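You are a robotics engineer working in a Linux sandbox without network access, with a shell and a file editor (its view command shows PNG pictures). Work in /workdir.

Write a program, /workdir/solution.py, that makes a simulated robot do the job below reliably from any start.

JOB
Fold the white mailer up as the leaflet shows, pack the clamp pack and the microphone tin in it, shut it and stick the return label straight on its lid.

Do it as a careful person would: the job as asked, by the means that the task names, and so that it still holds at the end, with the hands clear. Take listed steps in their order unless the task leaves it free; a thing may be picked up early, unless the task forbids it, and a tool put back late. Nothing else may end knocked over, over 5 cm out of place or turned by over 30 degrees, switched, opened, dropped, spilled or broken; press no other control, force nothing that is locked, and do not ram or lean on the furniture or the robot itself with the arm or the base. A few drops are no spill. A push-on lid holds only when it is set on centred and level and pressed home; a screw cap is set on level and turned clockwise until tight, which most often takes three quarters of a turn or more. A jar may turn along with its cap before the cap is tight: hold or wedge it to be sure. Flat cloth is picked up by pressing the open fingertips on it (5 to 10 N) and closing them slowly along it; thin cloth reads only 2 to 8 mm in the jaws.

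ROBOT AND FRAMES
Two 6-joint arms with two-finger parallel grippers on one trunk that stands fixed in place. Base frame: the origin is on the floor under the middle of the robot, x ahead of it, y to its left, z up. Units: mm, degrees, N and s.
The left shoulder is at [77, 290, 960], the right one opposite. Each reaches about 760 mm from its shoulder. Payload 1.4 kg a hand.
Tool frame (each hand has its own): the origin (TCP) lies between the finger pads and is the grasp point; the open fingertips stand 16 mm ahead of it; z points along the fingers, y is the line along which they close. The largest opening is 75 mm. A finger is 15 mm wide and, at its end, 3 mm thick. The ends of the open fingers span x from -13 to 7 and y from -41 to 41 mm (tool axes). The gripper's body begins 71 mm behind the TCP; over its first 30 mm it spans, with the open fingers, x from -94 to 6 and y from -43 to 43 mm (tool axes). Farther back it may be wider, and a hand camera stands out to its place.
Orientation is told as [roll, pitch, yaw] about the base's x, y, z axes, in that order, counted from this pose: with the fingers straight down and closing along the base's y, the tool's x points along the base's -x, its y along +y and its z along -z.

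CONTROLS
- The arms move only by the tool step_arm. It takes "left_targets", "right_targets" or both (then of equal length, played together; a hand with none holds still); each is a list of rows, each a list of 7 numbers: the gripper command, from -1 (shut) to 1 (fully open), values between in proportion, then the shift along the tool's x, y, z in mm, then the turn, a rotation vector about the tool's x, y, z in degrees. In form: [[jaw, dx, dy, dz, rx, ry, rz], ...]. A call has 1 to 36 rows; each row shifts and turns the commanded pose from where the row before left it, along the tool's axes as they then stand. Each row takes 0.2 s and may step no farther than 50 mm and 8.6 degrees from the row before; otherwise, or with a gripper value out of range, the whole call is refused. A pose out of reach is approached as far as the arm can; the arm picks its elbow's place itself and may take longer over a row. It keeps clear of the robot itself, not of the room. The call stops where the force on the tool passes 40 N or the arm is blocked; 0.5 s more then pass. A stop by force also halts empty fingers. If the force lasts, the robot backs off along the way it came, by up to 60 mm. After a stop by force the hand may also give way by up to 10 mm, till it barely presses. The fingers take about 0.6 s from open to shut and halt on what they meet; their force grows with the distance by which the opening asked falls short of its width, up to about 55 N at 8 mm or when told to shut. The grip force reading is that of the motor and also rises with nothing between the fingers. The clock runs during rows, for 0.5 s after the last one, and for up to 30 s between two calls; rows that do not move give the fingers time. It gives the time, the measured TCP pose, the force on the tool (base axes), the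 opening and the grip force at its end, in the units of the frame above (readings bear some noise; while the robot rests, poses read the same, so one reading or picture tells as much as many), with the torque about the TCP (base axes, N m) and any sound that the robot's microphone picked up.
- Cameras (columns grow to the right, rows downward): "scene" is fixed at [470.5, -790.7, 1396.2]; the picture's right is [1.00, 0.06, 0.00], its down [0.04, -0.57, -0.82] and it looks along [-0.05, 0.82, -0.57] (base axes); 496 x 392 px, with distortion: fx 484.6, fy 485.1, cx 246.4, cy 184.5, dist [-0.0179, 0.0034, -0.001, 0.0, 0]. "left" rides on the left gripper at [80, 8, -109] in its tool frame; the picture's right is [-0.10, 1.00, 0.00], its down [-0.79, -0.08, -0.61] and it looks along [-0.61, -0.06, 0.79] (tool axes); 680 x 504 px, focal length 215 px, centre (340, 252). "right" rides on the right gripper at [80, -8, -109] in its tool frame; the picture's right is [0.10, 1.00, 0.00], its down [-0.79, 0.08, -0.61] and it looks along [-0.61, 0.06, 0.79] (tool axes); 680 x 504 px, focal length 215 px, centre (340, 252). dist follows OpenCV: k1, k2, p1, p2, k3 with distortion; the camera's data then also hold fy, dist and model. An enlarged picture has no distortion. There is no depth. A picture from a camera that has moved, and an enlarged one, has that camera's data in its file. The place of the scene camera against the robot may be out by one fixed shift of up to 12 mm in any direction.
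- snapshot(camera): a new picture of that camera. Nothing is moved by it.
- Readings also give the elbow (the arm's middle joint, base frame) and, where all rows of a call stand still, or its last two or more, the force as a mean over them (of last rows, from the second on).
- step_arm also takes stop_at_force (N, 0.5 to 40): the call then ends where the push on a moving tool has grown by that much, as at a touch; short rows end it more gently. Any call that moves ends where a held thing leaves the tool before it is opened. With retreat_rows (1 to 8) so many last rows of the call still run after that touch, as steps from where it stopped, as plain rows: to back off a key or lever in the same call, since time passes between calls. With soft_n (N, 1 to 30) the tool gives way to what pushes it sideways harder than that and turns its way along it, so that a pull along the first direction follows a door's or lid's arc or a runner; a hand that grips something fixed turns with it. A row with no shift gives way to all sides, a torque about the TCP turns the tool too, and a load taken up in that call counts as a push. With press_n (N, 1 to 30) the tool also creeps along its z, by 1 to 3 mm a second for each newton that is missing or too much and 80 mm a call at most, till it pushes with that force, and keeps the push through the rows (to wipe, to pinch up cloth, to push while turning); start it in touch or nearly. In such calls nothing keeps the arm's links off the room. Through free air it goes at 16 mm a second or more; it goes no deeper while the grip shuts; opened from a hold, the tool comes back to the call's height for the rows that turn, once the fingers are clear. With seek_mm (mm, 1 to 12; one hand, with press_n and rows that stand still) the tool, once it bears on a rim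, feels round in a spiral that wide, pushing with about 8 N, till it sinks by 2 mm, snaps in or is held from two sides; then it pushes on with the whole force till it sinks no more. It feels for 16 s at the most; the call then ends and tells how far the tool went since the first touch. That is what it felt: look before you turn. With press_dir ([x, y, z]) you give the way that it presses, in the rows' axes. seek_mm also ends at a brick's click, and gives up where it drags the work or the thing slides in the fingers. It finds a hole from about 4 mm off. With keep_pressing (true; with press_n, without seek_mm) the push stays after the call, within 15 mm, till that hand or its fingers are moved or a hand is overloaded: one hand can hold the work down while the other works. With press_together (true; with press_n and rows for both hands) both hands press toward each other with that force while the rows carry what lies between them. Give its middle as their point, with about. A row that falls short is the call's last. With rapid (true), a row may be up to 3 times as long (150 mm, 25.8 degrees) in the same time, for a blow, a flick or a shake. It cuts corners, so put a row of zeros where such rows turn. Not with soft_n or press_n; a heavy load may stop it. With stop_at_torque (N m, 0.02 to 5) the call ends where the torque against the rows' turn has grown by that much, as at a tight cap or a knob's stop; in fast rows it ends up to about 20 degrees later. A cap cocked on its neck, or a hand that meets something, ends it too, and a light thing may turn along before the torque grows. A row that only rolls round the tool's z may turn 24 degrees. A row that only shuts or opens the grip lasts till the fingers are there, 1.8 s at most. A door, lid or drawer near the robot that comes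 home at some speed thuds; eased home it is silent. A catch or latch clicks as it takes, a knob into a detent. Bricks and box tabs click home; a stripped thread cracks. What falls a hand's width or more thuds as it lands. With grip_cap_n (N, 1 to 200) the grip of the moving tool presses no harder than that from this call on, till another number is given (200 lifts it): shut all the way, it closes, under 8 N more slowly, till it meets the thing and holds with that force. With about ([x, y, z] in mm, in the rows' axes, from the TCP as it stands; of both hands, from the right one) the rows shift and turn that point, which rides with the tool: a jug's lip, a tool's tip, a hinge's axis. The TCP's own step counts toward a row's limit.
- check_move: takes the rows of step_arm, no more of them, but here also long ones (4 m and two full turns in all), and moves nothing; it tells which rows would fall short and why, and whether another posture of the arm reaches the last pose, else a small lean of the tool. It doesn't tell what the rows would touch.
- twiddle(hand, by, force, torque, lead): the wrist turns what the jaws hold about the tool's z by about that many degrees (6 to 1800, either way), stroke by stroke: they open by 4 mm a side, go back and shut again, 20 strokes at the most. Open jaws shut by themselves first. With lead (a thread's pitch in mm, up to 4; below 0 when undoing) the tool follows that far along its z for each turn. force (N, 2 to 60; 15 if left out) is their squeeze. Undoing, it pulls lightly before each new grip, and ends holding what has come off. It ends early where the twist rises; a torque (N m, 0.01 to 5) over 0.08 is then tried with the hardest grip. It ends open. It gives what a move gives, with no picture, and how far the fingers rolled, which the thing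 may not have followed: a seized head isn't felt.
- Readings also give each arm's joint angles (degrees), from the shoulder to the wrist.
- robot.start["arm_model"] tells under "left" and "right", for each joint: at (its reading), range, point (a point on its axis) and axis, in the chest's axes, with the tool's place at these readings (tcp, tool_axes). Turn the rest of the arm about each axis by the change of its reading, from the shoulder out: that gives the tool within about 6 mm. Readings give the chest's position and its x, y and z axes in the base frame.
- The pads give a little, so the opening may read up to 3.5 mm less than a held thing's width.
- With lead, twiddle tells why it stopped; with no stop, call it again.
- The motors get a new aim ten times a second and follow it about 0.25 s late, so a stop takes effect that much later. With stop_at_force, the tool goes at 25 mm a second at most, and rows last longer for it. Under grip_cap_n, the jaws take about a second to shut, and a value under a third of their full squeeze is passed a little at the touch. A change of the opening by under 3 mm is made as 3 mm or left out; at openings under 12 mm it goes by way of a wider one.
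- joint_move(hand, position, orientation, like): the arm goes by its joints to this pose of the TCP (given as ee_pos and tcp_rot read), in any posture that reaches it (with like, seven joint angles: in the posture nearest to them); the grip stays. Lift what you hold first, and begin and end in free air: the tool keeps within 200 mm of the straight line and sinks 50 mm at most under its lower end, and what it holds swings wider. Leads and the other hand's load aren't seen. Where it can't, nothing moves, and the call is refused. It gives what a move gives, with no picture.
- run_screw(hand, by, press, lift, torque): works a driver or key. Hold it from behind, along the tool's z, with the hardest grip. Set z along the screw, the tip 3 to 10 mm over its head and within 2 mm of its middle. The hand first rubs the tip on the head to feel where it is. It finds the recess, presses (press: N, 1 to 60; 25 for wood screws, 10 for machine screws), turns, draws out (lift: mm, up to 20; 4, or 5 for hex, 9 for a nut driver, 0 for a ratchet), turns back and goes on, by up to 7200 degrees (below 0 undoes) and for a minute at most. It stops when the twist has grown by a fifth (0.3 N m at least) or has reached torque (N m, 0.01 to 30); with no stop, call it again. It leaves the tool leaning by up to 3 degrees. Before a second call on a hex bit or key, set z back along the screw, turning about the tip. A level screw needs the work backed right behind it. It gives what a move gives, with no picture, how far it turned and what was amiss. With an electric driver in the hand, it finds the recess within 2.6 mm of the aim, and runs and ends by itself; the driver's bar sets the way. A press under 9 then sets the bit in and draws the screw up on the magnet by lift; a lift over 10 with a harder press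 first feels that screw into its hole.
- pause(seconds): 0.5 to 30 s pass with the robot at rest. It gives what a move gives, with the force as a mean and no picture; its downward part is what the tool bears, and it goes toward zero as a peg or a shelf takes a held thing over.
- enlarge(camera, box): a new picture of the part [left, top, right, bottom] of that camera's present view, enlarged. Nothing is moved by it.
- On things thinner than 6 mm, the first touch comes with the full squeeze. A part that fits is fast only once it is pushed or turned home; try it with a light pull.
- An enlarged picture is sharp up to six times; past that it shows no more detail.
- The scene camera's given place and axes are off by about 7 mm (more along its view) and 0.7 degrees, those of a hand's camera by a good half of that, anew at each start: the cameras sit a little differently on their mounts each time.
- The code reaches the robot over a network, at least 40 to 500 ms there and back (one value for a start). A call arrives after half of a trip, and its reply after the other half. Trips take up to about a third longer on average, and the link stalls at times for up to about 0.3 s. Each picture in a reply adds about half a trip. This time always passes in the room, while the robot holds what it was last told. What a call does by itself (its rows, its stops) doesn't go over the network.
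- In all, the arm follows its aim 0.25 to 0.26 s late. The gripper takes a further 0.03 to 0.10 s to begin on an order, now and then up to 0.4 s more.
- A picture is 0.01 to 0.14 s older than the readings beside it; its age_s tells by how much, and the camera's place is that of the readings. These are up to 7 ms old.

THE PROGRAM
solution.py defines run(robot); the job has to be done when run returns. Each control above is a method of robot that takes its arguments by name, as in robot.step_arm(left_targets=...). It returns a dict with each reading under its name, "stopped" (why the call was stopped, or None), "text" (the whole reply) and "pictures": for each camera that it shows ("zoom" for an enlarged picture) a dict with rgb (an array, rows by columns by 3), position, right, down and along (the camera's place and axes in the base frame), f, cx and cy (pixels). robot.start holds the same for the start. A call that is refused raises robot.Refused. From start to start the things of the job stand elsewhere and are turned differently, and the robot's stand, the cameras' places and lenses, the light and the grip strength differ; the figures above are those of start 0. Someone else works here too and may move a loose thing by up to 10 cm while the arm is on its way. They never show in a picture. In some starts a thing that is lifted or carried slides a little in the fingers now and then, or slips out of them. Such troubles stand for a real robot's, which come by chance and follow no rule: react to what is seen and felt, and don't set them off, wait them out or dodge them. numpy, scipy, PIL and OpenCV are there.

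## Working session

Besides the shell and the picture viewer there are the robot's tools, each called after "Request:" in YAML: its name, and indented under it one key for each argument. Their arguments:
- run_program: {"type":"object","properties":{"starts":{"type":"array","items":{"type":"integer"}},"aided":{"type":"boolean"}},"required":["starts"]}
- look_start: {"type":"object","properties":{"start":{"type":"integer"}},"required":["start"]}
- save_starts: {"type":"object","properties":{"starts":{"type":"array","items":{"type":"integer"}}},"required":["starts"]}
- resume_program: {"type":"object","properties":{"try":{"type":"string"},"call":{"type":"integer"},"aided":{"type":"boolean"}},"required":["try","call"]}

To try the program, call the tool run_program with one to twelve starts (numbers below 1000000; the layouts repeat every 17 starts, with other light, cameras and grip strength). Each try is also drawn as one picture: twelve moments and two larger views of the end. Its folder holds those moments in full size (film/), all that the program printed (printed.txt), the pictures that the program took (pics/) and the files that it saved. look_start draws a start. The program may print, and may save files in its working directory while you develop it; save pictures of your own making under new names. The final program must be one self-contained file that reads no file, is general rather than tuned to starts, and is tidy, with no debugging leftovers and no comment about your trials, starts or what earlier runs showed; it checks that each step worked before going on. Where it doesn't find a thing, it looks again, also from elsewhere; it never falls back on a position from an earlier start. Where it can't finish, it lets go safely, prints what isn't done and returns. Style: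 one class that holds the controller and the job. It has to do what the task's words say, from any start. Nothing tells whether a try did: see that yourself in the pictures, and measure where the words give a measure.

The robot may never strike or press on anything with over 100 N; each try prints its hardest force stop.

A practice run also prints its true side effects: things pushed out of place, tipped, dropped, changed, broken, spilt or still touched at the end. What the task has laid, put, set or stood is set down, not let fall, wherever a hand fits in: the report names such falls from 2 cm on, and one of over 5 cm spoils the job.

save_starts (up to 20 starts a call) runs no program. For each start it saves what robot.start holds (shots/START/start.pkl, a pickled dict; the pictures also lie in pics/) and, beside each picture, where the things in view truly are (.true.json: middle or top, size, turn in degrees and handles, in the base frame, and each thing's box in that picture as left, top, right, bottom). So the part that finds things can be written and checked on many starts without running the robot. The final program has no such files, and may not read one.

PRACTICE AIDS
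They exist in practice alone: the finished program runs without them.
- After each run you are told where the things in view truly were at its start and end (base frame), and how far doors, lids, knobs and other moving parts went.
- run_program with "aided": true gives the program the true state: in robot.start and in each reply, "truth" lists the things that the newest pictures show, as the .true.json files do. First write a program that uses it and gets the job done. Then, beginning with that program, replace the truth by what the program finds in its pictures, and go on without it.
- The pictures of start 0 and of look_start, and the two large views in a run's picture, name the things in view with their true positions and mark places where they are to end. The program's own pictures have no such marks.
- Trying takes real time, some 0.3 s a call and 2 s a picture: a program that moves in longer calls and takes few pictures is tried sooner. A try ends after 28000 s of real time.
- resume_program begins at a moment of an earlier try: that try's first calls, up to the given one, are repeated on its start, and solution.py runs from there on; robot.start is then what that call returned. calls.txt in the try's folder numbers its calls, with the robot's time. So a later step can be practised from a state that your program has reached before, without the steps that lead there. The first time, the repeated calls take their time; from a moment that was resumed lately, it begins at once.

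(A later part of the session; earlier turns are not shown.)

Request:
run_program:
  starts: [136,137,139,141,142,144]
  aided: true

```text
start 136: the program ran to its end; ended at 906 s after 589 calls; force stops 0; side effects: none; picture: runs/084_start136/film.png
truly, at the start (base frame, mm): white mailer middle [432.0, -6.0, 741.0], turned -121.0 degrees; clamp pack middle [453.0, 277.0, 752.0], turned -25.0 degrees; white mailer inside top [435.0, -8.0, 743.0], turned -121.0 degrees; microphone tin middle [500.0, 360.0, 752.0], turned -29.0 degrees; return label middle [460.0, -315.0, 815.0], turned -101.0 degrees; white mailer right wall top middle [358.0, -130.0, 741.0], turned to -0.0 degrees (shut 90.0, open 0.0); white mailer right inner wall middle [342.0, -156.0, 741.0], turned to -0.0 degrees (shut 90.0, open 0.0); white mailer right outer wall middle [374.0, -102.0, 741.0], turned to -0.0 degrees (shut 90.0, open 0.0); white mailer right front ear middle [312.0, -54.0, 741.0], turned to -0.0 degrees (shut 90.0, open 0.0); white mailer right back ear middle [447.0, -135.0, 741.0], turned to 0.0 degrees (shut 90.0, open 0.0); white mailer left front ear middle [417.0, 122.0, 741.0], turned to -0.0 degrees (shut 90.0, open 0.0); white mailer front wall middle [364.0, 35.0, 741.0], turned to 0.0 degrees (shut 90.0, open 0.0); loan tray middle [477.0, 318.0, 744.0], turned -29.0 degrees; white mailer back wall middle [501.0, -48.0, 741.0], turned to -0.0 degrees (shut 90.0, open 0.0); white mailer left wall top middle [506.0, 117.0, 741.0], turned to -0.0 degrees (shut 90.0, open 0.0); white mailer left outer wall middle [489.0, 90.0, 741.0], turned to -0.0 degrees (shut 90.0, open 0.0)
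truly, at the end (base frame, mm): white mailer middle [364.0, 55.0, 741.0], turned -95.0 degrees; clamp pack middle [359.0, 26.0, 751.0], turned -5.0 degrees; white mailer inside top [368.0, 54.0, 743.0], turned -95.0 degrees; microphone tin middle [365.0, 84.0, 751.0], turned -41.0 degrees; return label middle [460.0, -315.0, 815.0], turned -101.0 degrees; white mailer left lid wing middle [398.0, 124.0, 848.0], turned to 90.8 degrees (shut 90.0, open 0.0); white mailer left wall top middle [370.0, 135.0, 799.0], turned to 82.2 degrees (shut 90.0, open 0.0); white mailer tuck flap middle [392.0, 52.0, 915.0], turned to 45.0 degrees (shut 90.0, open 0.0); white mailer left outer wall middle [371.0, 138.0, 770.0], turned to 89.6 degrees (shut 90.0, open 0.0); white mailer left inner wall middle [370.0, 131.0, 772.0], turned to 97.0 degrees (shut 90.0, open 0.0); label feeder middle [500.0, -323.0, 777.0], turned -101.0 degrees; white mailer left back ear middle [399.0, 132.0, 768.0], turned to 89.5 degrees (shut 90.0, open 0.0); loan tray middle [477.0, 318.0, 744.0], turned -29.0 degrees; white mailer lid middle [412.0, 51.0, 848.0], turned to 1.6 degrees (shut 90.0, open 0.0); white mailer right lid wing middle [386.0, -19.0, 848.0], turned to 90.7 degrees (shut 90.0, open 0.0); white mailer front wall middle [313.0, 59.0, 770.0], turned to 90.3 degrees (shut 90.0, open 0.0)
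truly, parts that move: white mailer right wall top turns from 90 (shut) to 0 (open) degrees: -0 at the start, -0 to 99.3 on the way, 82.3 at the end; white mailer right inner wall turns from 90 (shut) to 0 (open) degrees: -0 at the start, -0 to 110.1 on the way, 96.9 at the end; white mailer right outer wall turns from 90 (shut) to 0 (open) degrees: -0 at the start, -0 to 90.5 on the way, 89.6 at the end; white mailer right front ear turns from 90 (shut) to 0 (open) degrees: -0 at the start, -77.9 to 172 on the way, 89.5 at the end; white mailer right back ear turns from 90 (shut) to 0 (open) degrees: 0 at the start, 0 to 172 on the way, 89.5 at the end; white mailer left front ear turns from 90 (shut) to 0 (open) degrees: -0 at the start, -77.9 to 172 on the way, 89.5 at the end; white mailer front wall turns from 90 (shut) to 0 (open) degrees: 0 at the start, 0 to 160.9 on the way, 90.3 at the end; white mailer back wall turns from 90 (shut) to 0 (open) degrees: -0 at the start, -0.1 to 91.3 on the way, 90.8 at the end
trouble: a pose is out of reach
trouble: the flap does not go into the mailer
trouble: the mailer does not look as it should
Stopped: the lid is not folded. Not done: shut the mailer, stick the label on.

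start 137: the program ran to its end; ended at 1061 s after 593 calls; force stops 0; side effects: none; picture: runs/084_start137/film.png
truly, at the start (base frame, mm): white mailer middle [376.0, 15.0, 741.0], turned -129.0 degrees; clamp pack middle [419.0, 340.0, 752.0], turned 113.0 degrees; white mailer inside top [379.0, 12.0, 743.0], turned -129.0 degrees; microphone tin middle [328.0, 309.0, 752.0], turned 109.0 degrees; return label middle [354.0, -299.0, 815.0], turned -92.0 degrees; white mailer right outer wall middle [305.0, -72.0, 741.0], turned to -0.0 degrees (shut 90.0, open 0.0); white mailer right front ear middle [250.0, -15.0, 741.0], turned to -0.0 degrees (shut 90.0, open 0.0); white mailer right wall top middle [285.0, -97.0, 741.0], turned to -0.0 degrees (shut 90.0, open 0.0); white mailer right inner wall middle [266.0, -121.0, 741.0], turned to -0.0 degrees (shut 90.0, open 0.0); white mailer left front ear middle [379.0, 144.0, 741.0], turned to -0.0 degrees (shut 90.0, open 0.0); white mailer right back ear middle [372.0, -114.0, 741.0], turned to 0.0 degrees (shut 90.0, open 0.0); white mailer front wall middle [314.0, 65.0, 741.0], turned to 0.0 degrees (shut 90.0, open 0.0); loan tray middle [373.0, 324.0, 744.0], turned 109.0 degrees; white mailer back wall middle [438.0, -36.0, 741.0], turned to -0.0 degrees (shut 90.0, open 0.0); white mailer left outer wall middle [446.0, 102.0, 741.0], turned to -0.0 degrees (shut 90.0, open 0.0); white mailer left wall top middle [466.0, 127.0, 741.0], turned to -0.0 degrees (shut 90.0, open 0.0)
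truly, at the end (base frame, mm): white mailer middle [428.0, 28.0, 741.0], turned -94.0 degrees; clamp pack middle [419.0, 5.0, 751.0], turned 84.0 degrees; white mailer inside top [432.0, 27.0, 743.0], turned -94.0 degrees; microphone tin middle [430.0, 59.0, 751.0], turned 100.0 degrees; return label middle [354.0, -299.0, 815.0], turned -92.0 degrees; label feeder middle [395.0, -301.0, 777.0], turned -92.0 degrees; loan tray middle [373.0, 324.0, 744.0], turned 109.0 degrees; white mailer right lid wing middle [428.0, -44.0, 826.0], turned to 92.0 degrees (shut 90.0, open 0.0); white mailer left lid wing middle [439.0, 98.0, 826.0], turned to 91.8 degrees (shut 90.0, open 0.0); white mailer right wall top middle [422.0, -52.0, 799.0], turned to 81.2 degrees (shut 90.0, open 0.0); white mailer left wall top middle [435.0, 107.0, 799.0], turned to 82.9 degrees (shut 90.0, open 0.0); white mailer tuck flap middle [396.0, 30.0, 873.0], turned to 64.7 degrees (shut 90.0, open 0.0); white mailer right outer wall middle [422.0, -56.0, 770.0], turned to 89.6 degrees (shut 90.0, open 0.0); white mailer left outer wall middle [435.0, 111.0, 770.0], turned to 89.5 degrees (shut 90.0, open 0.0); white mailer right inner wall middle [423.0, -49.0, 772.0], turned to 98.0 degrees (shut 90.0, open 0.0); white mailer left inner wall middle [434.0, 104.0, 772.0], turned to 96.3 degrees (shut 90.0, open 0.0)
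truly, parts that move: white mailer right outer wall turns from 90 (shut) to 0 (open) degrees: -0 at the start, -0 to 90.4 on the way, 89.6 at the end; white mailer right front ear turns from 90 (shut) to 0 (open) degrees: -0 at the start, -78.1 to 172 on the way, 89.5 at the end; white mailer right wall top turns from 90 (shut) to 0 (open) degrees: -0 at the start, -0 to 99.4 on the way, 81.2 at the end; white mailer right inner wall turns from 90 (shut) to 0 (open) degrees: -0 at the start, -0 to 101 on the way, 98 at the end; white mailer left front ear turns from 90 (shut) to 0 (open) degrees: -0 at the start, -78.1 to 172 on the way, 89.5 at the end; white mailer right back ear turns from 90 (shut) to 0 (open) degrees: 0 at the start, 0 to 170.1 on the way, 89.5 at the end; white mailer front wall turns from 90 (shut) to 0 (open) degrees: 0 at the start, 0 to 161 on the way, 90.2 at the end; white mailer back wall turns from 90 (shut) to 0 (open) degrees: -0 at the start, -0.2 to 91.4 on the way, 90 at the end
trouble: the flap does not go into the mailer
trouble: the mailer has been moved
trouble: the mailer has been moved
Stopped: the lid is not folded. Not done: shut the mailer, stick the label on.

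start 139: the program ran to its end; ended at 894 s after 601 calls; force stops 0; side effects: none; picture: runs/084_start139/film.png
truly, at the start (base frame, mm): white mailer middle [450.0, -71.0, 741.0], turned -73.0 degrees; clamp pack middle [480.0, 301.0, 752.0], turned -139.0 degrees; white mailer inside top [454.0, -70.0, 743.0], turned -73.0 degrees; microphone tin middle [538.0, 224.0, 752.0], turned -143.0 degrees; return label middle [570.0, -364.0, 815.0], turned -103.0 degrees; white mailer right front ear middle [404.0, -191.0, 741.0], turned to -0.0 degrees (shut 90.0, open 0.0); white mailer left inner wall middle [401.0, 97.0, 741.0], turned to -0.0 degrees (shut 90.0, open 0.0); white mailer right outer wall middle [482.0, -178.0, 741.0], turned to -0.0 degrees (shut 90.0, open 0.0); white mailer front wall middle [374.0, -94.0, 741.0], turned to 0.0 degrees (shut 90.0, open 0.0); white mailer right wall top middle [491.0, -209.0, 741.0], turned to -0.0 degrees (shut 90.0, open 0.0); white mailer left wall top middle [410.0, 67.0, 741.0], turned to -0.0 degrees (shut 90.0, open 0.0); white mailer right inner wall middle [500.0, -239.0, 741.0], turned to -0.0 degrees (shut 90.0, open 0.0); white mailer left front ear middle [346.0, 5.0, 741.0], turned to -0.0 degrees (shut 90.0, open 0.0); white mailer left outer wall middle [419.0, 36.0, 741.0], turned to -0.0 degrees (shut 90.0, open 0.0); white mailer right back ear middle [555.0, -147.0, 741.0], turned to 0.0 degrees (shut 90.0, open 0.0); white mailer left back ear middle [497.0, 50.0, 741.0], turned to 0.0 degrees (shut 90.0, open 0.0)
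truly, at the end (base frame, mm): white mailer middle [456.0, -5.0, 741.0], turned -88.0 degrees; clamp pack middle [449.0, -33.0, 751.0], turned -179.0 degrees; white mailer inside top [460.0, -5.0, 743.0], turned -88.0 degrees; microphone tin middle [449.0, 29.0, 751.0], turned -133.0 degrees; return label middle [570.0, -364.0, 815.0], turned -103.0 degrees; white mailer right lid wing middle [463.0, -76.0, 826.0], turned to 90.9 degrees (shut 90.0, open 0.0); white mailer right wall top middle [459.0, -85.0, 799.0], turned to 82.0 degrees (shut 90.0, open 0.0); loan tray middle [509.0, 262.0, 744.0], turned -143.0 degrees; white mailer left lid wing middle [457.0, 67.0, 826.0], turned to 90.6 degrees (shut 90.0, open 0.0); white mailer tuck flap middle [422.0, -6.0, 872.0], turned to 64.6 degrees (shut 90.0, open 0.0); white mailer right outer wall middle [459.0, -88.0, 770.0], turned to 89.6 degrees (shut 90.0, open 0.0); white mailer left wall top middle [452.0, 75.0, 799.0], turned to 82.2 degrees (shut 90.0, open 0.0); white mailer right inner wall middle [459.0, -81.0, 772.0], turned to 97.2 degrees (shut 90.0, open 0.0); white mailer left outer wall middle [452.0, 78.0, 770.0], turned to 89.6 degrees (shut 90.0, open 0.0); white mailer left inner wall middle [452.0, 71.0, 772.0], turned to 97.0 degrees (shut 90.0, open 0.0); white mailer right back ear middle [488.0, -84.0, 769.0], turned to 89.4 degrees (shut 90.0, open 0.0)
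truly, parts that move: white mailer right front ear turns from 90 (shut) to 0 (open) degrees: -0 at the start, -76.9 to 172 on the way, 89.5 at the end; white mailer left inner wall turns from 90 (shut) to 0 (open) degrees: -0 at the start, -0 to 108.1 on the way, 97 at the end; white mailer right outer wall turns from 90 (shut) to 0 (open) degrees: -0 at the start, -0 to 90.5 on the way, 89.6 at the end; white mailer front wall turns from 90 (shut) to 0 (open) degrees: 0 at the start, 0 to 160.7 on the way, 90.1 at the end; white mailer right wall top turns from 90 (shut) to 0 (open) degrees: -0 at the start, -0 to 99 on the way, 82 at the end; white mailer left wall top turns from 90 (shut) to 0 (open) degrees: -0 at the start, -0 to 99 on the way, 82.2 at the end; white mailer right inner wall turns from 90 (shut) to 0 (open) degrees: -0 at the start, -0 to 108.1 on the way, 97.2 at the end; white mailer left front ear turns from 90 (shut) to 0 (open) degrees: -0 at the start, -76.9 to 172 on the way, 89.5 at the end
trouble: the flap does not go into the mailer
trouble: the mailer does not look as it should
trouble: the mailer has been moved
Stopped: the lid is not folded. Not done: shut the mailer, stick the label on.

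start 141: the program ran to its end; ended at 1022 s after 619 calls; force stops 0; side effects: none; picture: runs/084_start141/film.png
truly, at the start (base frame, mm): white mailer middle [481.0, -60.0, 741.0], turned -90.0 degrees; clamp pack middle [450.0, 314.0, 752.0], turned -139.0 degrees; white mailer inside top [485.0, -60.0, 743.0], turned -90.0 degrees; microphone tin middle [507.0, 237.0, 752.0], turned -143.0 degrees; return label middle [531.0, -323.0, 815.0], turned -118.0 degrees; white mailer left front ear middle [403.0, 42.0, 741.0], turned to -0.0 degrees (shut 90.0, open 0.0); white mailer left inner wall middle [481.0, 115.0, 741.0], turned to -0.0 degrees (shut 90.0, open 0.0); white mailer left wall top middle [481.0, 84.0, 741.0], turned to -0.0 degrees (shut 90.0, open 0.0); white mailer right front ear middle [403.0, -163.0, 741.0], turned to -0.0 degrees (shut 90.0, open 0.0); white mailer left outer wall middle [481.0, 52.0, 741.0], turned to -0.0 degrees (shut 90.0, open 0.0); white mailer front wall middle [402.0, -60.0, 741.0], turned to 0.0 degrees (shut 90.0, open 0.0); loan tray middle [478.0, 276.0, 744.0], turned -143.0 degrees; white mailer right outer wall middle [481.0, -172.0, 741.0], turned to -0.0 degrees (shut 90.0, open 0.0); white mailer right wall top middle [481.0, -204.0, 741.0], turned to -0.0 degrees (shut 90.0, open 0.0); white mailer right inner wall middle [481.0, -235.0, 741.0], turned to -0.0 degrees (shut 90.0, open 0.0); white mailer left back ear middle [560.0, 42.0, 741.0], turned to 0.0 degrees (shut 90.0, open 0.0)
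truly, at the end (base frame, mm): white mailer middle [439.0, 52.0, 741.0], turned -76.0 degrees; clamp pack middle [426.0, 19.0, 751.0], turned -170.0 degrees; white mailer inside top [443.0, 53.0, 743.0], turned -76.0 degrees; microphone tin middle [418.0, 76.0, 751.0], turned -126.0 degrees; return label middle [531.0, -323.0, 815.0], turned -118.0 degrees; white mailer left lid wing middle [429.0, 123.0, 831.0], turned to 91.2 degrees (shut 90.0, open 0.0); white mailer left wall top middle [419.0, 129.0, 798.0], turned to 91.8 degrees (shut 90.0, open 0.0); white mailer left front ear middle [391.0, 122.0, 769.0], turned to 89.5 degrees (shut 90.0, open 0.0); white mailer left outer wall middle [419.0, 133.0, 770.0], turned to 89.5 degrees (shut 90.0, open 0.0); loan tray middle [478.0, 276.0, 744.0], turned -143.0 degrees; white mailer tuck flap middle [415.0, 46.0, 888.0], turned to 49.5 degrees (shut 90.0, open 0.0); white mailer left inner wall middle [420.0, 126.0, 771.0], turned to 87.4 degrees (shut 90.0, open 0.0); white mailer left back ear middle [447.0, 136.0, 769.0], turned to 89.4 degrees (shut 90.0, open 0.0); label feeder middle [567.0, -342.0, 777.0], turned -118.0 degrees; white mailer lid middle [464.0, 58.0, 841.0], turned to 31.2 degrees (shut 90.0, open 0.0); white mailer right lid wing middle [464.0, -16.0, 831.0], turned to 90.9 degrees (shut 90.0, open 0.0)
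truly, parts that move: white mailer left front ear turns from 90 (shut) to 0 (open) degrees: -0 at the start, -76.3 to 172 on the way, 89.5 at the end; white mailer left inner wall turns from 90 (shut) to 0 (open) degrees: -0 at the start, -0 to 103.9 on the way, 87.4 at the end; white mailer left wall top turns from 90 (shut) to 0 (open) degrees: -0 at the start, -0 to 99 on the way, 91.8 at the end; white mailer right front ear turns from 90 (shut) to 0 (open) degrees: -0 at the start, -76.3 to 172 on the way, 89.5 at the end; white mailer left outer wall turns from 90 (shut) to 0 (open) degrees: -0 at the start, -0.1 to 90.5 on the way, 89.5 at the end; white mailer front wall turns from 90 (shut) to 0 (open) degrees: 0 at the start, 0 to 160.5 on the way, 89.7 at the end; white mailer right outer wall turns from 90 (shut) to 0 (open) degrees: -0 at the start, -0 to 90.4 on the way, 89.6 at the end; white mailer right wall top turns from 90 (shut) to 0 (open) degrees: -0 at the start, -0 to 99.3 on the way, 80.9 at the end
trouble: left hand out of reach, approached as far as the arm can: row 1 (row 1: the arm would meet the other arm; short by 14.0 mm and 0.0 degrees)
trouble: a pose is out of reach
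trouble: the flap does not go into the mailer
trouble: the mailer does not look as it should
Stopped: the lid is not folded. Not done: shut the mailer, stick the label on.

start 142: the program ran to its end; ended at 1031 s after 622 calls; force stops 0; side effects: none; picture: runs/084_start142/film.png
truly, at the start (base frame, mm): white mailer middle [460.0, -26.0, 741.0], turned -54.0 degrees; clamp pack middle [410.0, 256.0, 752.0], turned 87.0 degrees; white mailer inside top [463.0, -24.0, 743.0], turned -54.0 degrees; microphone tin middle [315.0, 269.0, 752.0], turned 83.0 degrees; return label middle [437.0, -373.0, 815.0], turned -83.0 degrees; white mailer left inner wall middle [357.0, 116.0, 741.0], turned to -0.0 degrees (shut 90.0, open 0.0); white mailer left wall top middle [375.0, 91.0, 741.0], turned to -0.0 degrees (shut 90.0, open 0.0); white mailer front wall middle [395.0, -72.0, 741.0], turned to 0.0 degrees (shut 90.0, open 0.0); white mailer left outer wall middle [394.0, 65.0, 741.0], turned to -0.0 degrees (shut 90.0, open 0.0); white mailer left front ear middle [336.0, 11.0, 741.0], turned to -0.0 degrees (shut 90.0, open 0.0); white mailer right front ear middle [456.0, -155.0, 741.0], turned to -0.0 degrees (shut 90.0, open 0.0); white mailer left back ear middle [463.0, 103.0, 741.0], turned to 0.0 degrees (shut 90.0, open 0.0); loan tray middle [362.0, 262.0, 744.0], turned 83.0 degrees; white mailer right outer wall middle [525.0, -117.0, 741.0], turned to -0.0 degrees (shut 90.0, open 0.0); white mailer left lid wing middle [534.0, 142.0, 741.0], turned to 0.0 degrees (shut 90.0, open 0.0); white mailer right wall top middle [544.0, -143.0, 741.0], turned to -0.0 degrees (shut 90.0, open 0.0)
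truly, at the end (base frame, mm): white mailer middle [442.0, 25.0, 741.0], turned -89.0 degrees; clamp pack middle [437.0, 1.0, 751.0], turned 87.0 degrees; white mailer inside top [446.0, 25.0, 743.0], turned -89.0 degrees; microphone tin middle [442.0, 51.0, 760.0], turned 39.0 degrees; return label middle [437.0, -373.0, 815.0], turned -83.0 degrees; loan tray middle [362.0, 262.0, 744.0], turned 83.0 degrees; label feeder middle [477.0, -368.0, 777.0], turned -83.0 degrees; white mailer left lid wing middle [447.0, 97.0, 829.0], turned to 91.8 degrees (shut 90.0, open 0.0); white mailer left wall top middle [441.0, 106.0, 799.0], turned to 82.1 degrees (shut 90.0, open 0.0); white mailer left front ear middle [412.0, 105.0, 769.0], turned to 89.4 degrees (shut 90.0, open 0.0); white mailer tuck flap middle [413.0, 25.0, 886.0], turned to 45.0 degrees (shut 90.0, open 0.0); white mailer left outer wall middle [441.0, 109.0, 770.0], turned to 89.6 degrees (shut 90.0, open 0.0); white mailer left inner wall middle [441.0, 102.0, 772.0], turned to 97.1 degrees (shut 90.0, open 0.0); white mailer left back ear middle [470.0, 106.0, 768.0], turned to 89.5 degrees (shut 90.0, open 0.0); white mailer right lid wing middle [449.0, -46.0, 829.0], turned to 91.4 degrees (shut 90.0, open 0.0); white mailer right wall top middle [444.0, -55.0, 799.0], turned to 82.8 degrees (shut 90.0, open 0.0)
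truly, parts that move: white mailer left inner wall turns from 90 (shut) to 0 (open) degrees: -0 at the start, -0 to 100.3 on the way, 97.1 at the end; white mailer left wall top turns from 90 (shut) to 0 (open) degrees: -0 at the start, -0 to 98.7 on the way, 82.1 at the end; white mailer front wall turns from 90 (shut) to 0 (open) degrees: 0 at the start, 0 to 161 on the way, 89.5 at the end; white mailer left outer wall turns from 90 (shut) to 0 (open) degrees: -0 at the start, -0 to 90.4 on the way, 89.6 at the end; white mailer left front ear turns from 90 (shut) to 0 (open) degrees: -0 at the start, -78 to 172 on the way, 89.4 at the end; white mailer right front ear turns from 90 (shut) to 0 (open) degrees: -0 at the start, -78 to 172 on the way, 89.4 at the end; white mailer left back ear turns from 90 (shut) to 0 (open) degrees: 0 at the start, 0 to 170.1 on the way, 89.5 at the end; white mailer right outer wall turns from 90 (shut) to 0 (open) degrees: -0 at the start, -0 to 90.5 on the way, 89.5 at the end
trouble: the flap does not go into the mailer
trouble: the flap does not go into the mailer
trouble: the mailer does not look as it should
Stopped: the lid is not folded. Not done: shut the mailer, stick the label on.

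start 144: the program ran to its end; ended at 918 s after 615 calls; force stops 1, the hardest at 40 N; side effects: none; picture: runs/084_start144/film.png
truly, at the start (base frame, mm): white mailer middle [306.0, 10.0, 741.0], turned -85.0 degrees; clamp pack middle [387.0, 331.0, 752.0], turned -139.0 degrees; white mailer inside top [310.0, 10.0, 743.0], turned -85.0 degrees; microphone tin middle [444.0, 253.0, 752.0], turned -143.0 degrees; return label middle [311.0, -373.0, 815.0], turned -111.0 degrees; white mailer left inner wall middle [290.0, 184.0, 741.0], turned to -0.0 degrees (shut 90.0, open 0.0); white mailer left wall top middle [293.0, 153.0, 741.0], turned to -0.0 degrees (shut 90.0, open 0.0); white mailer left outer wall middle [296.0, 121.0, 741.0], turned to -0.0 degrees (shut 90.0, open 0.0); loan tray middle [416.0, 292.0, 744.0], turned -143.0 degrees; white mailer left back ear middle [375.0, 119.0, 741.0], turned to 0.0 degrees (shut 90.0, open 0.0); white mailer right wall top middle [319.0, -134.0, 741.0], turned to -0.0 degrees (shut 90.0, open 0.0); white mailer right outer wall middle [316.0, -102.0, 741.0], turned to -0.0 degrees (shut 90.0, open 0.0); white mailer right inner wall middle [321.0, -164.0, 741.0], turned to -0.0 degrees (shut 90.0, open 0.0); white mailer right front ear middle [237.0, -99.0, 741.0], turned to -0.0 degrees (shut 90.0, open 0.0); white mailer right back ear middle [393.0, -85.0, 741.0], turned to 0.0 degrees (shut 90.0, open 0.0); white mailer left lid wing middle [456.0, 116.0, 741.0], turned to 0.0 degrees (shut 90.0, open 0.0)
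truly, at the end (base frame, mm): white mailer middle [450.0, 2.0, 741.0], turned -101.0 degrees; clamp pack middle [442.0, -27.0, 751.0], turned 169.0 degrees; white mailer inside top [454.0, 1.0, 743.0], turned -101.0 degrees; microphone tin middle [449.0, 34.0, 751.0], turned -146.0 degrees; return label middle [311.0, -373.0, 815.0], turned -111.0 degrees; label feeder middle [349.0, -388.0, 777.0], turned -111.0 degrees; loan tray middle [416.0, 292.0, 744.0], turned -143.0 degrees; white mailer right lid wing middle [442.0, -70.0, 826.0], turned to 91.1 degrees (shut 90.0, open 0.0); white mailer right wall top middle [435.0, -77.0, 799.0], turned to 79.1 degrees (shut 90.0, open 0.0); white mailer left lid wing middle [468.0, 71.0, 826.0], turned to 91.1 degrees (shut 90.0, open 0.0); white mailer tuck flap middle [418.0, 8.0, 873.0], turned to 63.4 degrees (shut 90.0, open 0.0); white mailer left wall top middle [465.0, 80.0, 799.0], turned to 80.4 degrees (shut 90.0, open 0.0); white mailer right outer wall middle [435.0, -80.0, 770.0], turned to 89.6 degrees (shut 90.0, open 0.0); white mailer right inner wall middle [436.0, -74.0, 772.0], turned to 100.1 degrees (shut 90.0, open 0.0); white mailer left outer wall middle [465.0, 84.0, 770.0], turned to 89.6 degrees (shut 90.0, open 0.0); white mailer left inner wall middle [464.0, 77.0, 772.0], turned to 98.7 degrees (shut 90.0, open 0.0)
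truly, parts that move: white mailer left inner wall turns from 90 (shut) to 0 (open) degrees: -0 at the start, -0 to 102.1 on the way, 98.7 at the end; white mailer left wall top turns from 90 (shut) to 0 (open) degrees: -0 at the start, -0 to 99.3 on the way, 80.4 at the end; white mailer left outer wall turns from 90 (shut) to 0 (open) degrees: -0 at the start, -0 to 90.5 on the way, 89.6 at the end; white mailer left back ear turns from 90 (shut) to 0 (open) degrees: 0 at the start, 0 to 170.4 on the way, 89.5 at the end; white mailer right wall top turns from 90 (shut) to 0 (open) degrees: -0 at the start, -0 to 99.3 on the way, 79.1 at the end; white mailer right outer wall turns from 90 (shut) to 0 (open) degrees: -0 at the start, -0 to 90.5 on the way, 89.6 at the end; white mailer right inner wall turns from 90 (shut) to 0 (open) degrees: -0 at the start, -0 to 102.8 on the way, 100.1 at the end; white mailer right front ear turns from 90 (shut) to 0 (open) degrees: -0 at the start, -78 to 172 on the way, 89.5 at the end
trouble: stopped in row 10 (right hand): the force on the tool passed its limit at 40 N (the readings are from after the stop); the commanded pose is now the measured one
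trouble: the flap does not go into the mailer
trouble: the mailer has been moved
trouble: the mailer has been moved
Stopped: the lid is not folded. Not done: shut the mailer, stick the label on.
```

```bash
cd /workdir; python3 sumr.py 084; for k in 137 139 142; do echo == $k; sed -n '/> flap/,$p' runs/084_start$k/lines.txt | cut -c1-230 | sed -E 's/ (F|B|LFe|RFe|LBe|RBe|Lo|Ro|Lt|Rt|Li|Ri|Lw|Rw)=[0-9]+//g' | head -32; done
```

```text
== 136 (layout 0) front front RFE LFE LBE LBE RBE RBE back LO RO LW LW RW RW flap lid lid lid | minq 0.06 | last call 583
    packed clamp pack 0.71 [ -5.4 -26.8  20. ]
    packed microphone tin 0.83 [-5.7 19.6 20. ]
    516 trouble in shut: a pose is out of reach
    546   see q0.28 moved 1 err -2,2,0 lid=2/3 flap=87/34
    548   see q0.27 moved 13 err -1,2,-0 lid=3/3 flap=81/32
    550   see q0.26 moved 9 err -2,0,-0 lid=3/3 flap=82/33
    552   see q0.27 moved 3 err -1,1,-0 lid=4/4 flap=81/35
    554   see q0.28 moved 3 err -1,0,-0 lid=5/5 flap=96/39
    554 trouble in shut: the flap does not go into the mailer
    566   see q0.28 moved 6 err 3,-1,-1 lid=1/1 flap=66/45
    571 trouble in shut: the mailer does not look as it should
    583 STOPPED the lid is not folded LFe=90 RFe=90 LBe=90 RBe=90 Lo=90 Ro=90 Lt=82 Rt=82 Li=97 Ri=97 Lw=91 Rw=91 |box 0,-0,1 y-0 t0
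== 137 (layout 1) front front RFE LFE LBE LBE RBE RBE back LO RO LW LW RW RW flap lid lid lid | minq 0.08 | last call 587
    packed clamp pack 0.78 [ -8.7 -19.   20. ]
    packed microphone tin 0.66 [ 7.2 19.1 20. ]
    541 trouble in shut: the flap does not go into the mailer
    558 trouble in shut: the mailer has been moved
    575 trouble in shut: the mailer has been moved
    587 STOPPED the lid is not folded LFe=90 RFe=90 LBe=89 Lo=90 Ro=90 Lt=83 Rt=81 Li=96 Ri=98 Lw=92 Rw=92 |box -0,-0,1 y-0 t0
== 139 (layout 3) front front RFE LFE LBE LBE RBE RBE back LO RO LW LW RW RW flap lid lid lid | minq 0.02 | last call 595
    329   see q0.20 moved 8 err 1,1,0 Lo=67/90
    packed clamp pack 0.72 [ -9.4 -22.3  20. ]
    packed microphone tin 0.85 [-2.9 19.5 20. ]
    548 trouble in shut: the flap does not go into the mailer
    566   see q0.02 moved 0 err 6,-13,-0
    566 trouble in shut: the mailer does not look as it should
    583 trouble in shut: the mailer has been moved
    595 STOPPED the lid is not folded LFe=90 RFe=90 RBe=89 Lo=90 Ro=90 Lt=82 Rt=82 Li=97 Ri=97 Lw=91 Rw=91 |box 1,-1,1 y-0 t0
== 141 (layout 5) front front RFE LFE LBE LBE RBE RBE back LO RO RO LW LW RW RW flap lid lid lid | minq 0.07 | last call 613
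    249   see q0.44 moved 2 err -1,-6,0
    353 trouble in hold_for_side: left hand short: row 1 (row 1: the arm would meet the other arm; short by 14.0 mm and 0.0 degrees)
    370   see q0.20 moved 24 err 1,-1,-1 Ro=-4/4 Rt=-18/1 Ri=-20/0
    packed clamp pack 0.72 [ -6.8 -25.3  20. ]
    packed microphone tin 0.82 [-7.3 18.1 20. ]
    550 trouble in shut: a pose is out of reach
    584   see q0.07 moved 19 err 10,15,10 lid=42/56 flap=76/49
    584 trouble in shut: the flap does not go into the mailer
    601 trouble in shut: the mailer does not look as it should
    613 STOPPED the lid is not folded flap=50 LFe=90 RFe=90 LBe=89 RBe=90 Lo=90 Ro=90 Lt=92 Rt=81 Li=87 Ri=98 Lw=91 Rw=91 |box -2,-2,1 y0 t0
== 142 (layout 6) front front RFE LFE LBE LBE RBE RBE back LO RO LW LW RW RW flap lid lid lid | minq 0.01 | last call 616
    packed clamp pack 0.74 [ -8.1 -16.2  20. ]
    packed microphone tin 0.62 [ 6.7 19.3 20. ]
    531   see q0.29 moved 5 err 7,-2,-0
    543   see q0.28 moved 6 err -0,3,-1 lid=2/2 flap=127/34
    546   see q0.18 moved 17 err 1,4,-1 lid=1/1 flap=133/31
    548   see q0.30 moved 6 err -1,4,-1 lid=2/-0 flap=137/31
    548 trouble in shut: the flap does not go into the mailer
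    582   see q0.30 moved 2 err -1,4,-1 lid=14/12 flap=81/71
    587 trouble in shut: the flap does not go into the mailer
    599   see q0.25 moved 2 err 1,-2,-0 lid=35/45 flap=45/52
    604   see q0.01 moved 0 err 7,-15,-1
    604 trouble in shut: the mailer does not look as it should
    616 STOPPED the lid is not folded LFe=89 RFe=89 RBe=89 Lo=90 Ro=90 Lt=82 Rt=83 Ri=96 Lw=92 Rw=91 |box 1,-2,1 y-1 t0
== 144 (layout 8) front front RFE LFE LBE LBE RBE RBE back LO RO LW LW RW RW flap lid lid lid | minq 0.08 | last call 609
    150 trouble in prise_front: stopped in row 10 (right hand): the force on the tool passed its limit at 40 N (the readings are from after the stop)
    packed clamp pack 0.74 [ -6.4 -25.4  20. ]
    packed microphone tin 0.83 [-4.3 22.5 20. ]
    563 trouble in shut: the flap does not go into the mailer
    580 trouble in shut: the mailer has been moved
    597 trouble in shut: the mailer has been moved
    609 STOPPED the lid is not folded LFe=90 RFe=90 LBe=90 RBe=90 Lo=90 Ro=90 Lt=80 Rt=79 Li=99 Ri=100 Lw=91 Rw=91 |box -1,-1,1 y-1 t0
== 137
507 > flap @390,49,0 lid=-1 |box -2,-3,1 y0 t0
514 down R(32,-26,145) d(11,2,9) r(1,-3,0) F(-2,0,2) w50 lid=1 flap=106 |box -2,-3,1 y-1 t0
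515 corner R(20,-24,142) d(-1,0,4) r(0,-0,0) F(3,3,4) w37 lid=8 flap=110 |box -2,-3,1 y-1 t0
519   see q0.34 moved 8 err 1,5,-1 lid=9/8 flap=113/110
519 lid R(22,-16,142) d(-0,0,5) r(0,-0,0) F(2,2,3) w37 lid=8 flap=110 |box 1,5,1 y-1 t0
521   see q0.35 moved 1 err 0,5,-0 lid=13/12 flap=111/109
521 lid R(14,-15,140) d(-5,-0,2) r(0,1,0) F(4,2,4) w37 lid=12 flap=109 |box 0,5,1 y-0 t0
523   see q0.39 moved 2 err 1,3,-1 lid=18/17 flap=108/107
523 lid R(7,-17,137) d(-9,-0,-1) r(0,1,0) F(4,2,5) w37 lid=17 flap=107 |box 1,3,1 y-1 t0
525   see q0.38 moved 0 err 1,3,-1 lid=31/29 flap=100/100
525 lid R(-8,-17,129) d(-4,-0,-1) r(0,0,0) F(3,2,4) w37 lid=29 flap=100 |box 1,3,1 y-1 t0
527   see q0.41 moved 1 err 1,4,-1 lid=49/47 flap=94/93
527 lid R(-25,-18,110) d(7,2,5) r(1,-2,-0) F(1,1,3) w37 lid=47 flap=93 |box 1,4,1 y-1 t0
529   see q0.42 moved 2 err -0,4,-1 lid=56/54 flap=92/93
529 lid R(-30,-20,101) d(12,3,11) r(1,-3,-0) F(1,2,2) w36 lid=54 flap=93 |box -0,4,1 y-1 t0
531   see q0.43 moved 8 err -1,3,-0 lid=60/59 flap=92/92
531 lid R(-34,-20,95) d(12,4,15) r(2,-3,-0) F(2,3,1) w36 lid=59 flap=92 |box -1,3,1 y-0 t0
533   see q0.42 moved 6 err -0,2,-1 lid=62/62 flap=90/89
533 lid R(-37,-21,92) d(12,6,16) r(2,-3,-0) F(1,2,1) w36 lid=62 flap=89 |box -0,2,1 y-1 t0
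535   see q0.43 moved 4 err -1,2,-0 lid=64/63 flap=88/87
535 lid R(-38,-21,91) d(12,7,16) r(2,-4,0) F(-0,1,1) w36 lid=63 flap=87 |box -1,2,1 y-0 t0
537   see q0.43 moved 3 err -1,2,-1 lid=63/63 flap=86/85
537 lid R(-40,-21,90) d(14,6,16) r(2,-3,-0) F(-1,1,2) w39 lid=63 flap=85 |box -1,2,1 y-1 t0
539   see q0.44 moved 1 err 0,2,-0 lid=64/63 flap=85/85
539 lid R(-39,-21,90) d(16,6,14) r(2,-3,-0) F(-3,-3,1) w39 lid=63 flap=85 |box 0,2,1 y-0 t0
541   see q0.43 moved 5 err -1,3,-0 lid=64/63 flap=84/84
541 lid R(-40,-21,89) d(15,7,13) r(2,-3,0) F(-3,-2,2) w39 lid=63 flap=84 |box -1,3,1 y-0 t0
541 trouble in shut: the flap does not go into the mailer L(-17,219,139) d(-0,1,-4) r(-0,0,1) F(-2,-1,0) w31 R(-40,-21,89) d(15,7,13) r(2,-3,0) F(-3,-2,2) w39 lid=63 flap=84 |b
553   see q0.37 moved 10 err 1,-0,-1 lid=38/38 flap=65/65
553 > lid @405,40,0 lid=38 flap=65 |box 1,-0,1 y-1 t0
   poor fit 0.08
558   see q0.08 moved 14 err 5,-1,2 
== 139
515 > flap @384,47,0 lid=-1 |box -1,-2,1 y1 t0
521 down R(33,-25,148) d(10,1,6) r(0,-3,0) F(5,4,3) w50 flap=104 |box -1,-3,1 y-0 t0
522 corner R(22,-24,145) d(-3,-0,2) r(-0,-0,0) F(3,2,3) w37 lid=7 flap=109 |box -1,-3,1 y-0 t0
526   see q0.30 moved 5 err 0,1,-1 lid=7/7 flap=107/109
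526 lid R(23,-19,145) d(-2,-0,2) r(-0,-0,-0) F(3,2,3) w37 lid=7 flap=109 |box 0,1,1 y-1 t0
528   see q0.27 moved 0 err 0,1,-1 lid=10/10 flap=108/110
528 lid R(17,-19,142) d(-8,-1,-3) r(-1,1,0) F(4,1,5) w35 lid=10 flap=110 |box 0,1,1 y-1 t0
530   see q0.29 moved 0 err 0,1,-1 lid=15/15 flap=109/110
530 lid R(10,-19,138) d(-13,-1,-7) r(-1,2,0) F(4,1,6) w35 lid=15 flap=110 |box 0,1,1 y-1 t0
532   see q0.35 moved 1 err 1,1,-0 lid=33/33 flap=103/102
532 lid R(-8,-20,125) d(-4,-1,-2) r(-0,0,-0) F(3,1,5) w34 lid=33 flap=102 |box 1,1,1 y-0 t0
534   see q0.37 moved 1 err 1,-0,-1 lid=51/51 flap=98/97
534 lid R(-25,-22,105) d(7,2,6) r(1,-2,-0) F(1,3,3) w35 lid=51 flap=97 |box 1,-0,1 y-1 t0
536   see q0.37 moved 6 err 2,1,-1 lid=58/58 flap=98/97
536 lid R(-29,-22,96) d(8,4,12) r(1,-3,-0) F(2,5,0) w35 lid=58 flap=97 |box 2,1,1 y-1 t0
538   see q0.36 moved 6 err 2,1,0 lid=61/61 flap=90/90
538 lid R(-34,-23,92) d(9,6,15) r(1,-3,-0) F(0,-1,1) w39 lid=61 flap=90 |box 2,1,1 y0 t0
540   see q0.38 moved 5 err 2,1,0 lid=63/63 flap=89/90
540 lid R(-36,-22,90) d(9,6,14) r(2,-3,0) F(1,1,1) w36 lid=63 flap=90 |box 2,1,1 y0 t0
542   see q0.37 moved 4 err 2,0,-0 lid=63/63 flap=88/87
542 lid R(-38,-22,89) d(11,7,14) r(2,-3,0) F(0,1,2) w39 lid=63 flap=87 |box 2,0,1 y-0 t0
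544   see q0.37 moved 2 err 1,1,1 lid=63/63 flap=87/86
544 lid R(-38,-23,89) d(12,7,12) r(2,-3,0) F(-2,-1,3) w39 lid=63 flap=86 |box 1,1,1 y1 t0
546   see q0.38 moved 5 err 1,0,0 lid=65/65 flap=84/84
546 lid R(-41,-23,87) d(13,7,13) r(2,-3,0) F(-2,-2,2) w39 lid=65 flap=84 |box 1,0,1 y0 t0
548   see q0.37 moved 8 err 0,1,0 lid=64/64 flap=82/81
548 lid R(-42,-23,88) d(10,6,10) r(1,-3,-0) F(-1,0,2) w39 lid=64 flap=81 |box 0,1,1 y0 t0
548 trouble in shut: the flap does not go into the mailer L(-26,217,134) d(2,-1,1) r(-0,0,1) F(-2,-0,-0) w29 R(-42,-23,88) d(10,6,10) r(1,-3,-0) F(-1,0,2) w39 lid=64 flap=81 |
   poor fit 0.18
562   see q0.32 moved 27 err 1,-1,-0 lid=38/38 flap=64/65
562 > lid @416,16,10 lid=38 flap=65 |box 1,-1,1 y-0 t0
   poor fit 0.02
== 142
527 > flap @400,44,-0 lid=-1 |box 0,-3,1 y0 t0
529 carried L(-54,38,39) d(-11,3,-3) r(1,2,0) F(2,-0,2) w3 lid=-1 |box 3,-1,4 y-1 t3
531   see q0.29 moved 5 err 7,-2,-0 
538 down R(39,-28,140) d(4,4,15) r(2,-2,0) F(4,2,0) w50 lid=-1 flap=43 |box 6,-1,2 y-1 t0
539 corner R(28,-28,136) d(-9,4,11) r(2,1,-0) F(4,2,2) w37 lid=4 flap=33 |box 5,-2,2 y-1 t1
543   see q0.28 moved 6 err -0,3,-1 lid=2/2 flap=127/34
543 lid R(27,-23,135) d(-3,5,12) r(2,-0,0) F(3,2,0) w36 lid=2 flap=34 |box -0,3,1 y-1 t0
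   poor fit 0.10
546   see q0.18 moved 17 err 1,4,-1 lid=1/1 flap=133/31
546 lid R(32,-21,135) d(-3,4,13) r(2,-1,0) F(4,1,0) w32 lid=1 flap=31 |box 1,4,1 y-1 t0
548   see q0.30 moved 6 err -1,4,-1 lid=2/-0 flap=137/31
548 lid R(34,-20,144) d(1,6,11) r(3,-0,-0) F(-1,-2,-1) w32 flap=31 |box -1,4,1 y-1 t0
548 trouble in shut: the flap does not go into the mailer L(-9,217,136) d(-0,-0,-1) r(-1,1,1) F(-1,-2,0) w30 R(34,-20,144) d(1,6,11) r(3,-0,-0) F(-1,-2,-1) w32 flap=31 |box -1,4,1 y-
560   see q0.29 moved 4 err 1,1,-0 lid=-1/-0 flap=34/34
560 > lid @356,40,-8 flap=34 |box 1,1,1 y-0 t0
   poor fit 0.09
564   see q0.09 moved 3 err -0,4,-3 
566 gripped L(-50,42,38) d(-2,-1,-2) r(0,1,0) F(0,1,2) w3 |box 6,5,2 y-2 t1
568 carried L(-50,42,38) d(6,1,0) r(0,-1,1) F(-3,-0,1) w3 |box 3,3,2 y-2 t0
570   see q0.29 moved 6 err -0,-1,-1 
577 down R(43,-23,161) d(2,-1,-6) r(-0,-1,-0) F(2,0,5) w49 lid=8 flap=74 |box -0,-1,1 y-2 t0
578 corner R(35,-22,162) d(-14,-2,-14) r(-1,2,0) F(5,-0,8) w36 lid=8 flap=79 |box -0,-1,1 y-2 t0
582   see q0.30 moved 2 err -1,4,-1 lid=14/12 flap=81/71
582 lid R(27,-17,161) d(-5,-5,-13) r(-1,1,0) F(1,-1,5) w36 lid=12 flap=71 |box -1,4,1 y-1 t0
584   see q0.35 moved 0 err -0,4,-1 lid=37/35 flap=81/81
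584 lid R(-5,-19,134) d(16,-2,2) r(-0,-4,-1) F(1,2,4) w37 lid=35 flap=81 |box -0,4,1 y-1 t0
   poor fit 0.16
587   see q0.32 moved 27 err 1,0,-1 lid=60/59 flap=58/58
587 lid R(-34,-24,110) d(9,3,12) r(1,-3,-0) F(3,2,1) w36 lid=59 flap=58 |box 1,0,1 y-1 t0
587 trouble in shut: the flap does not go into the mailer L(-16,214,136) d(1,-1,-1) r(-0,1,1) F(-2,-0,0) w30 R(-34,-24,110) d(9,3,12) r(1,-3,-0) F(3,2,1) w36 lid=59 flap=58 |b
599   see q0.25 moved 2 err 1,-2,-0 lid=35/45 flap=45/52
599 > lid @421,47,5 lid=45 flap=52 |box 1,-2,1 y-0 t0
```

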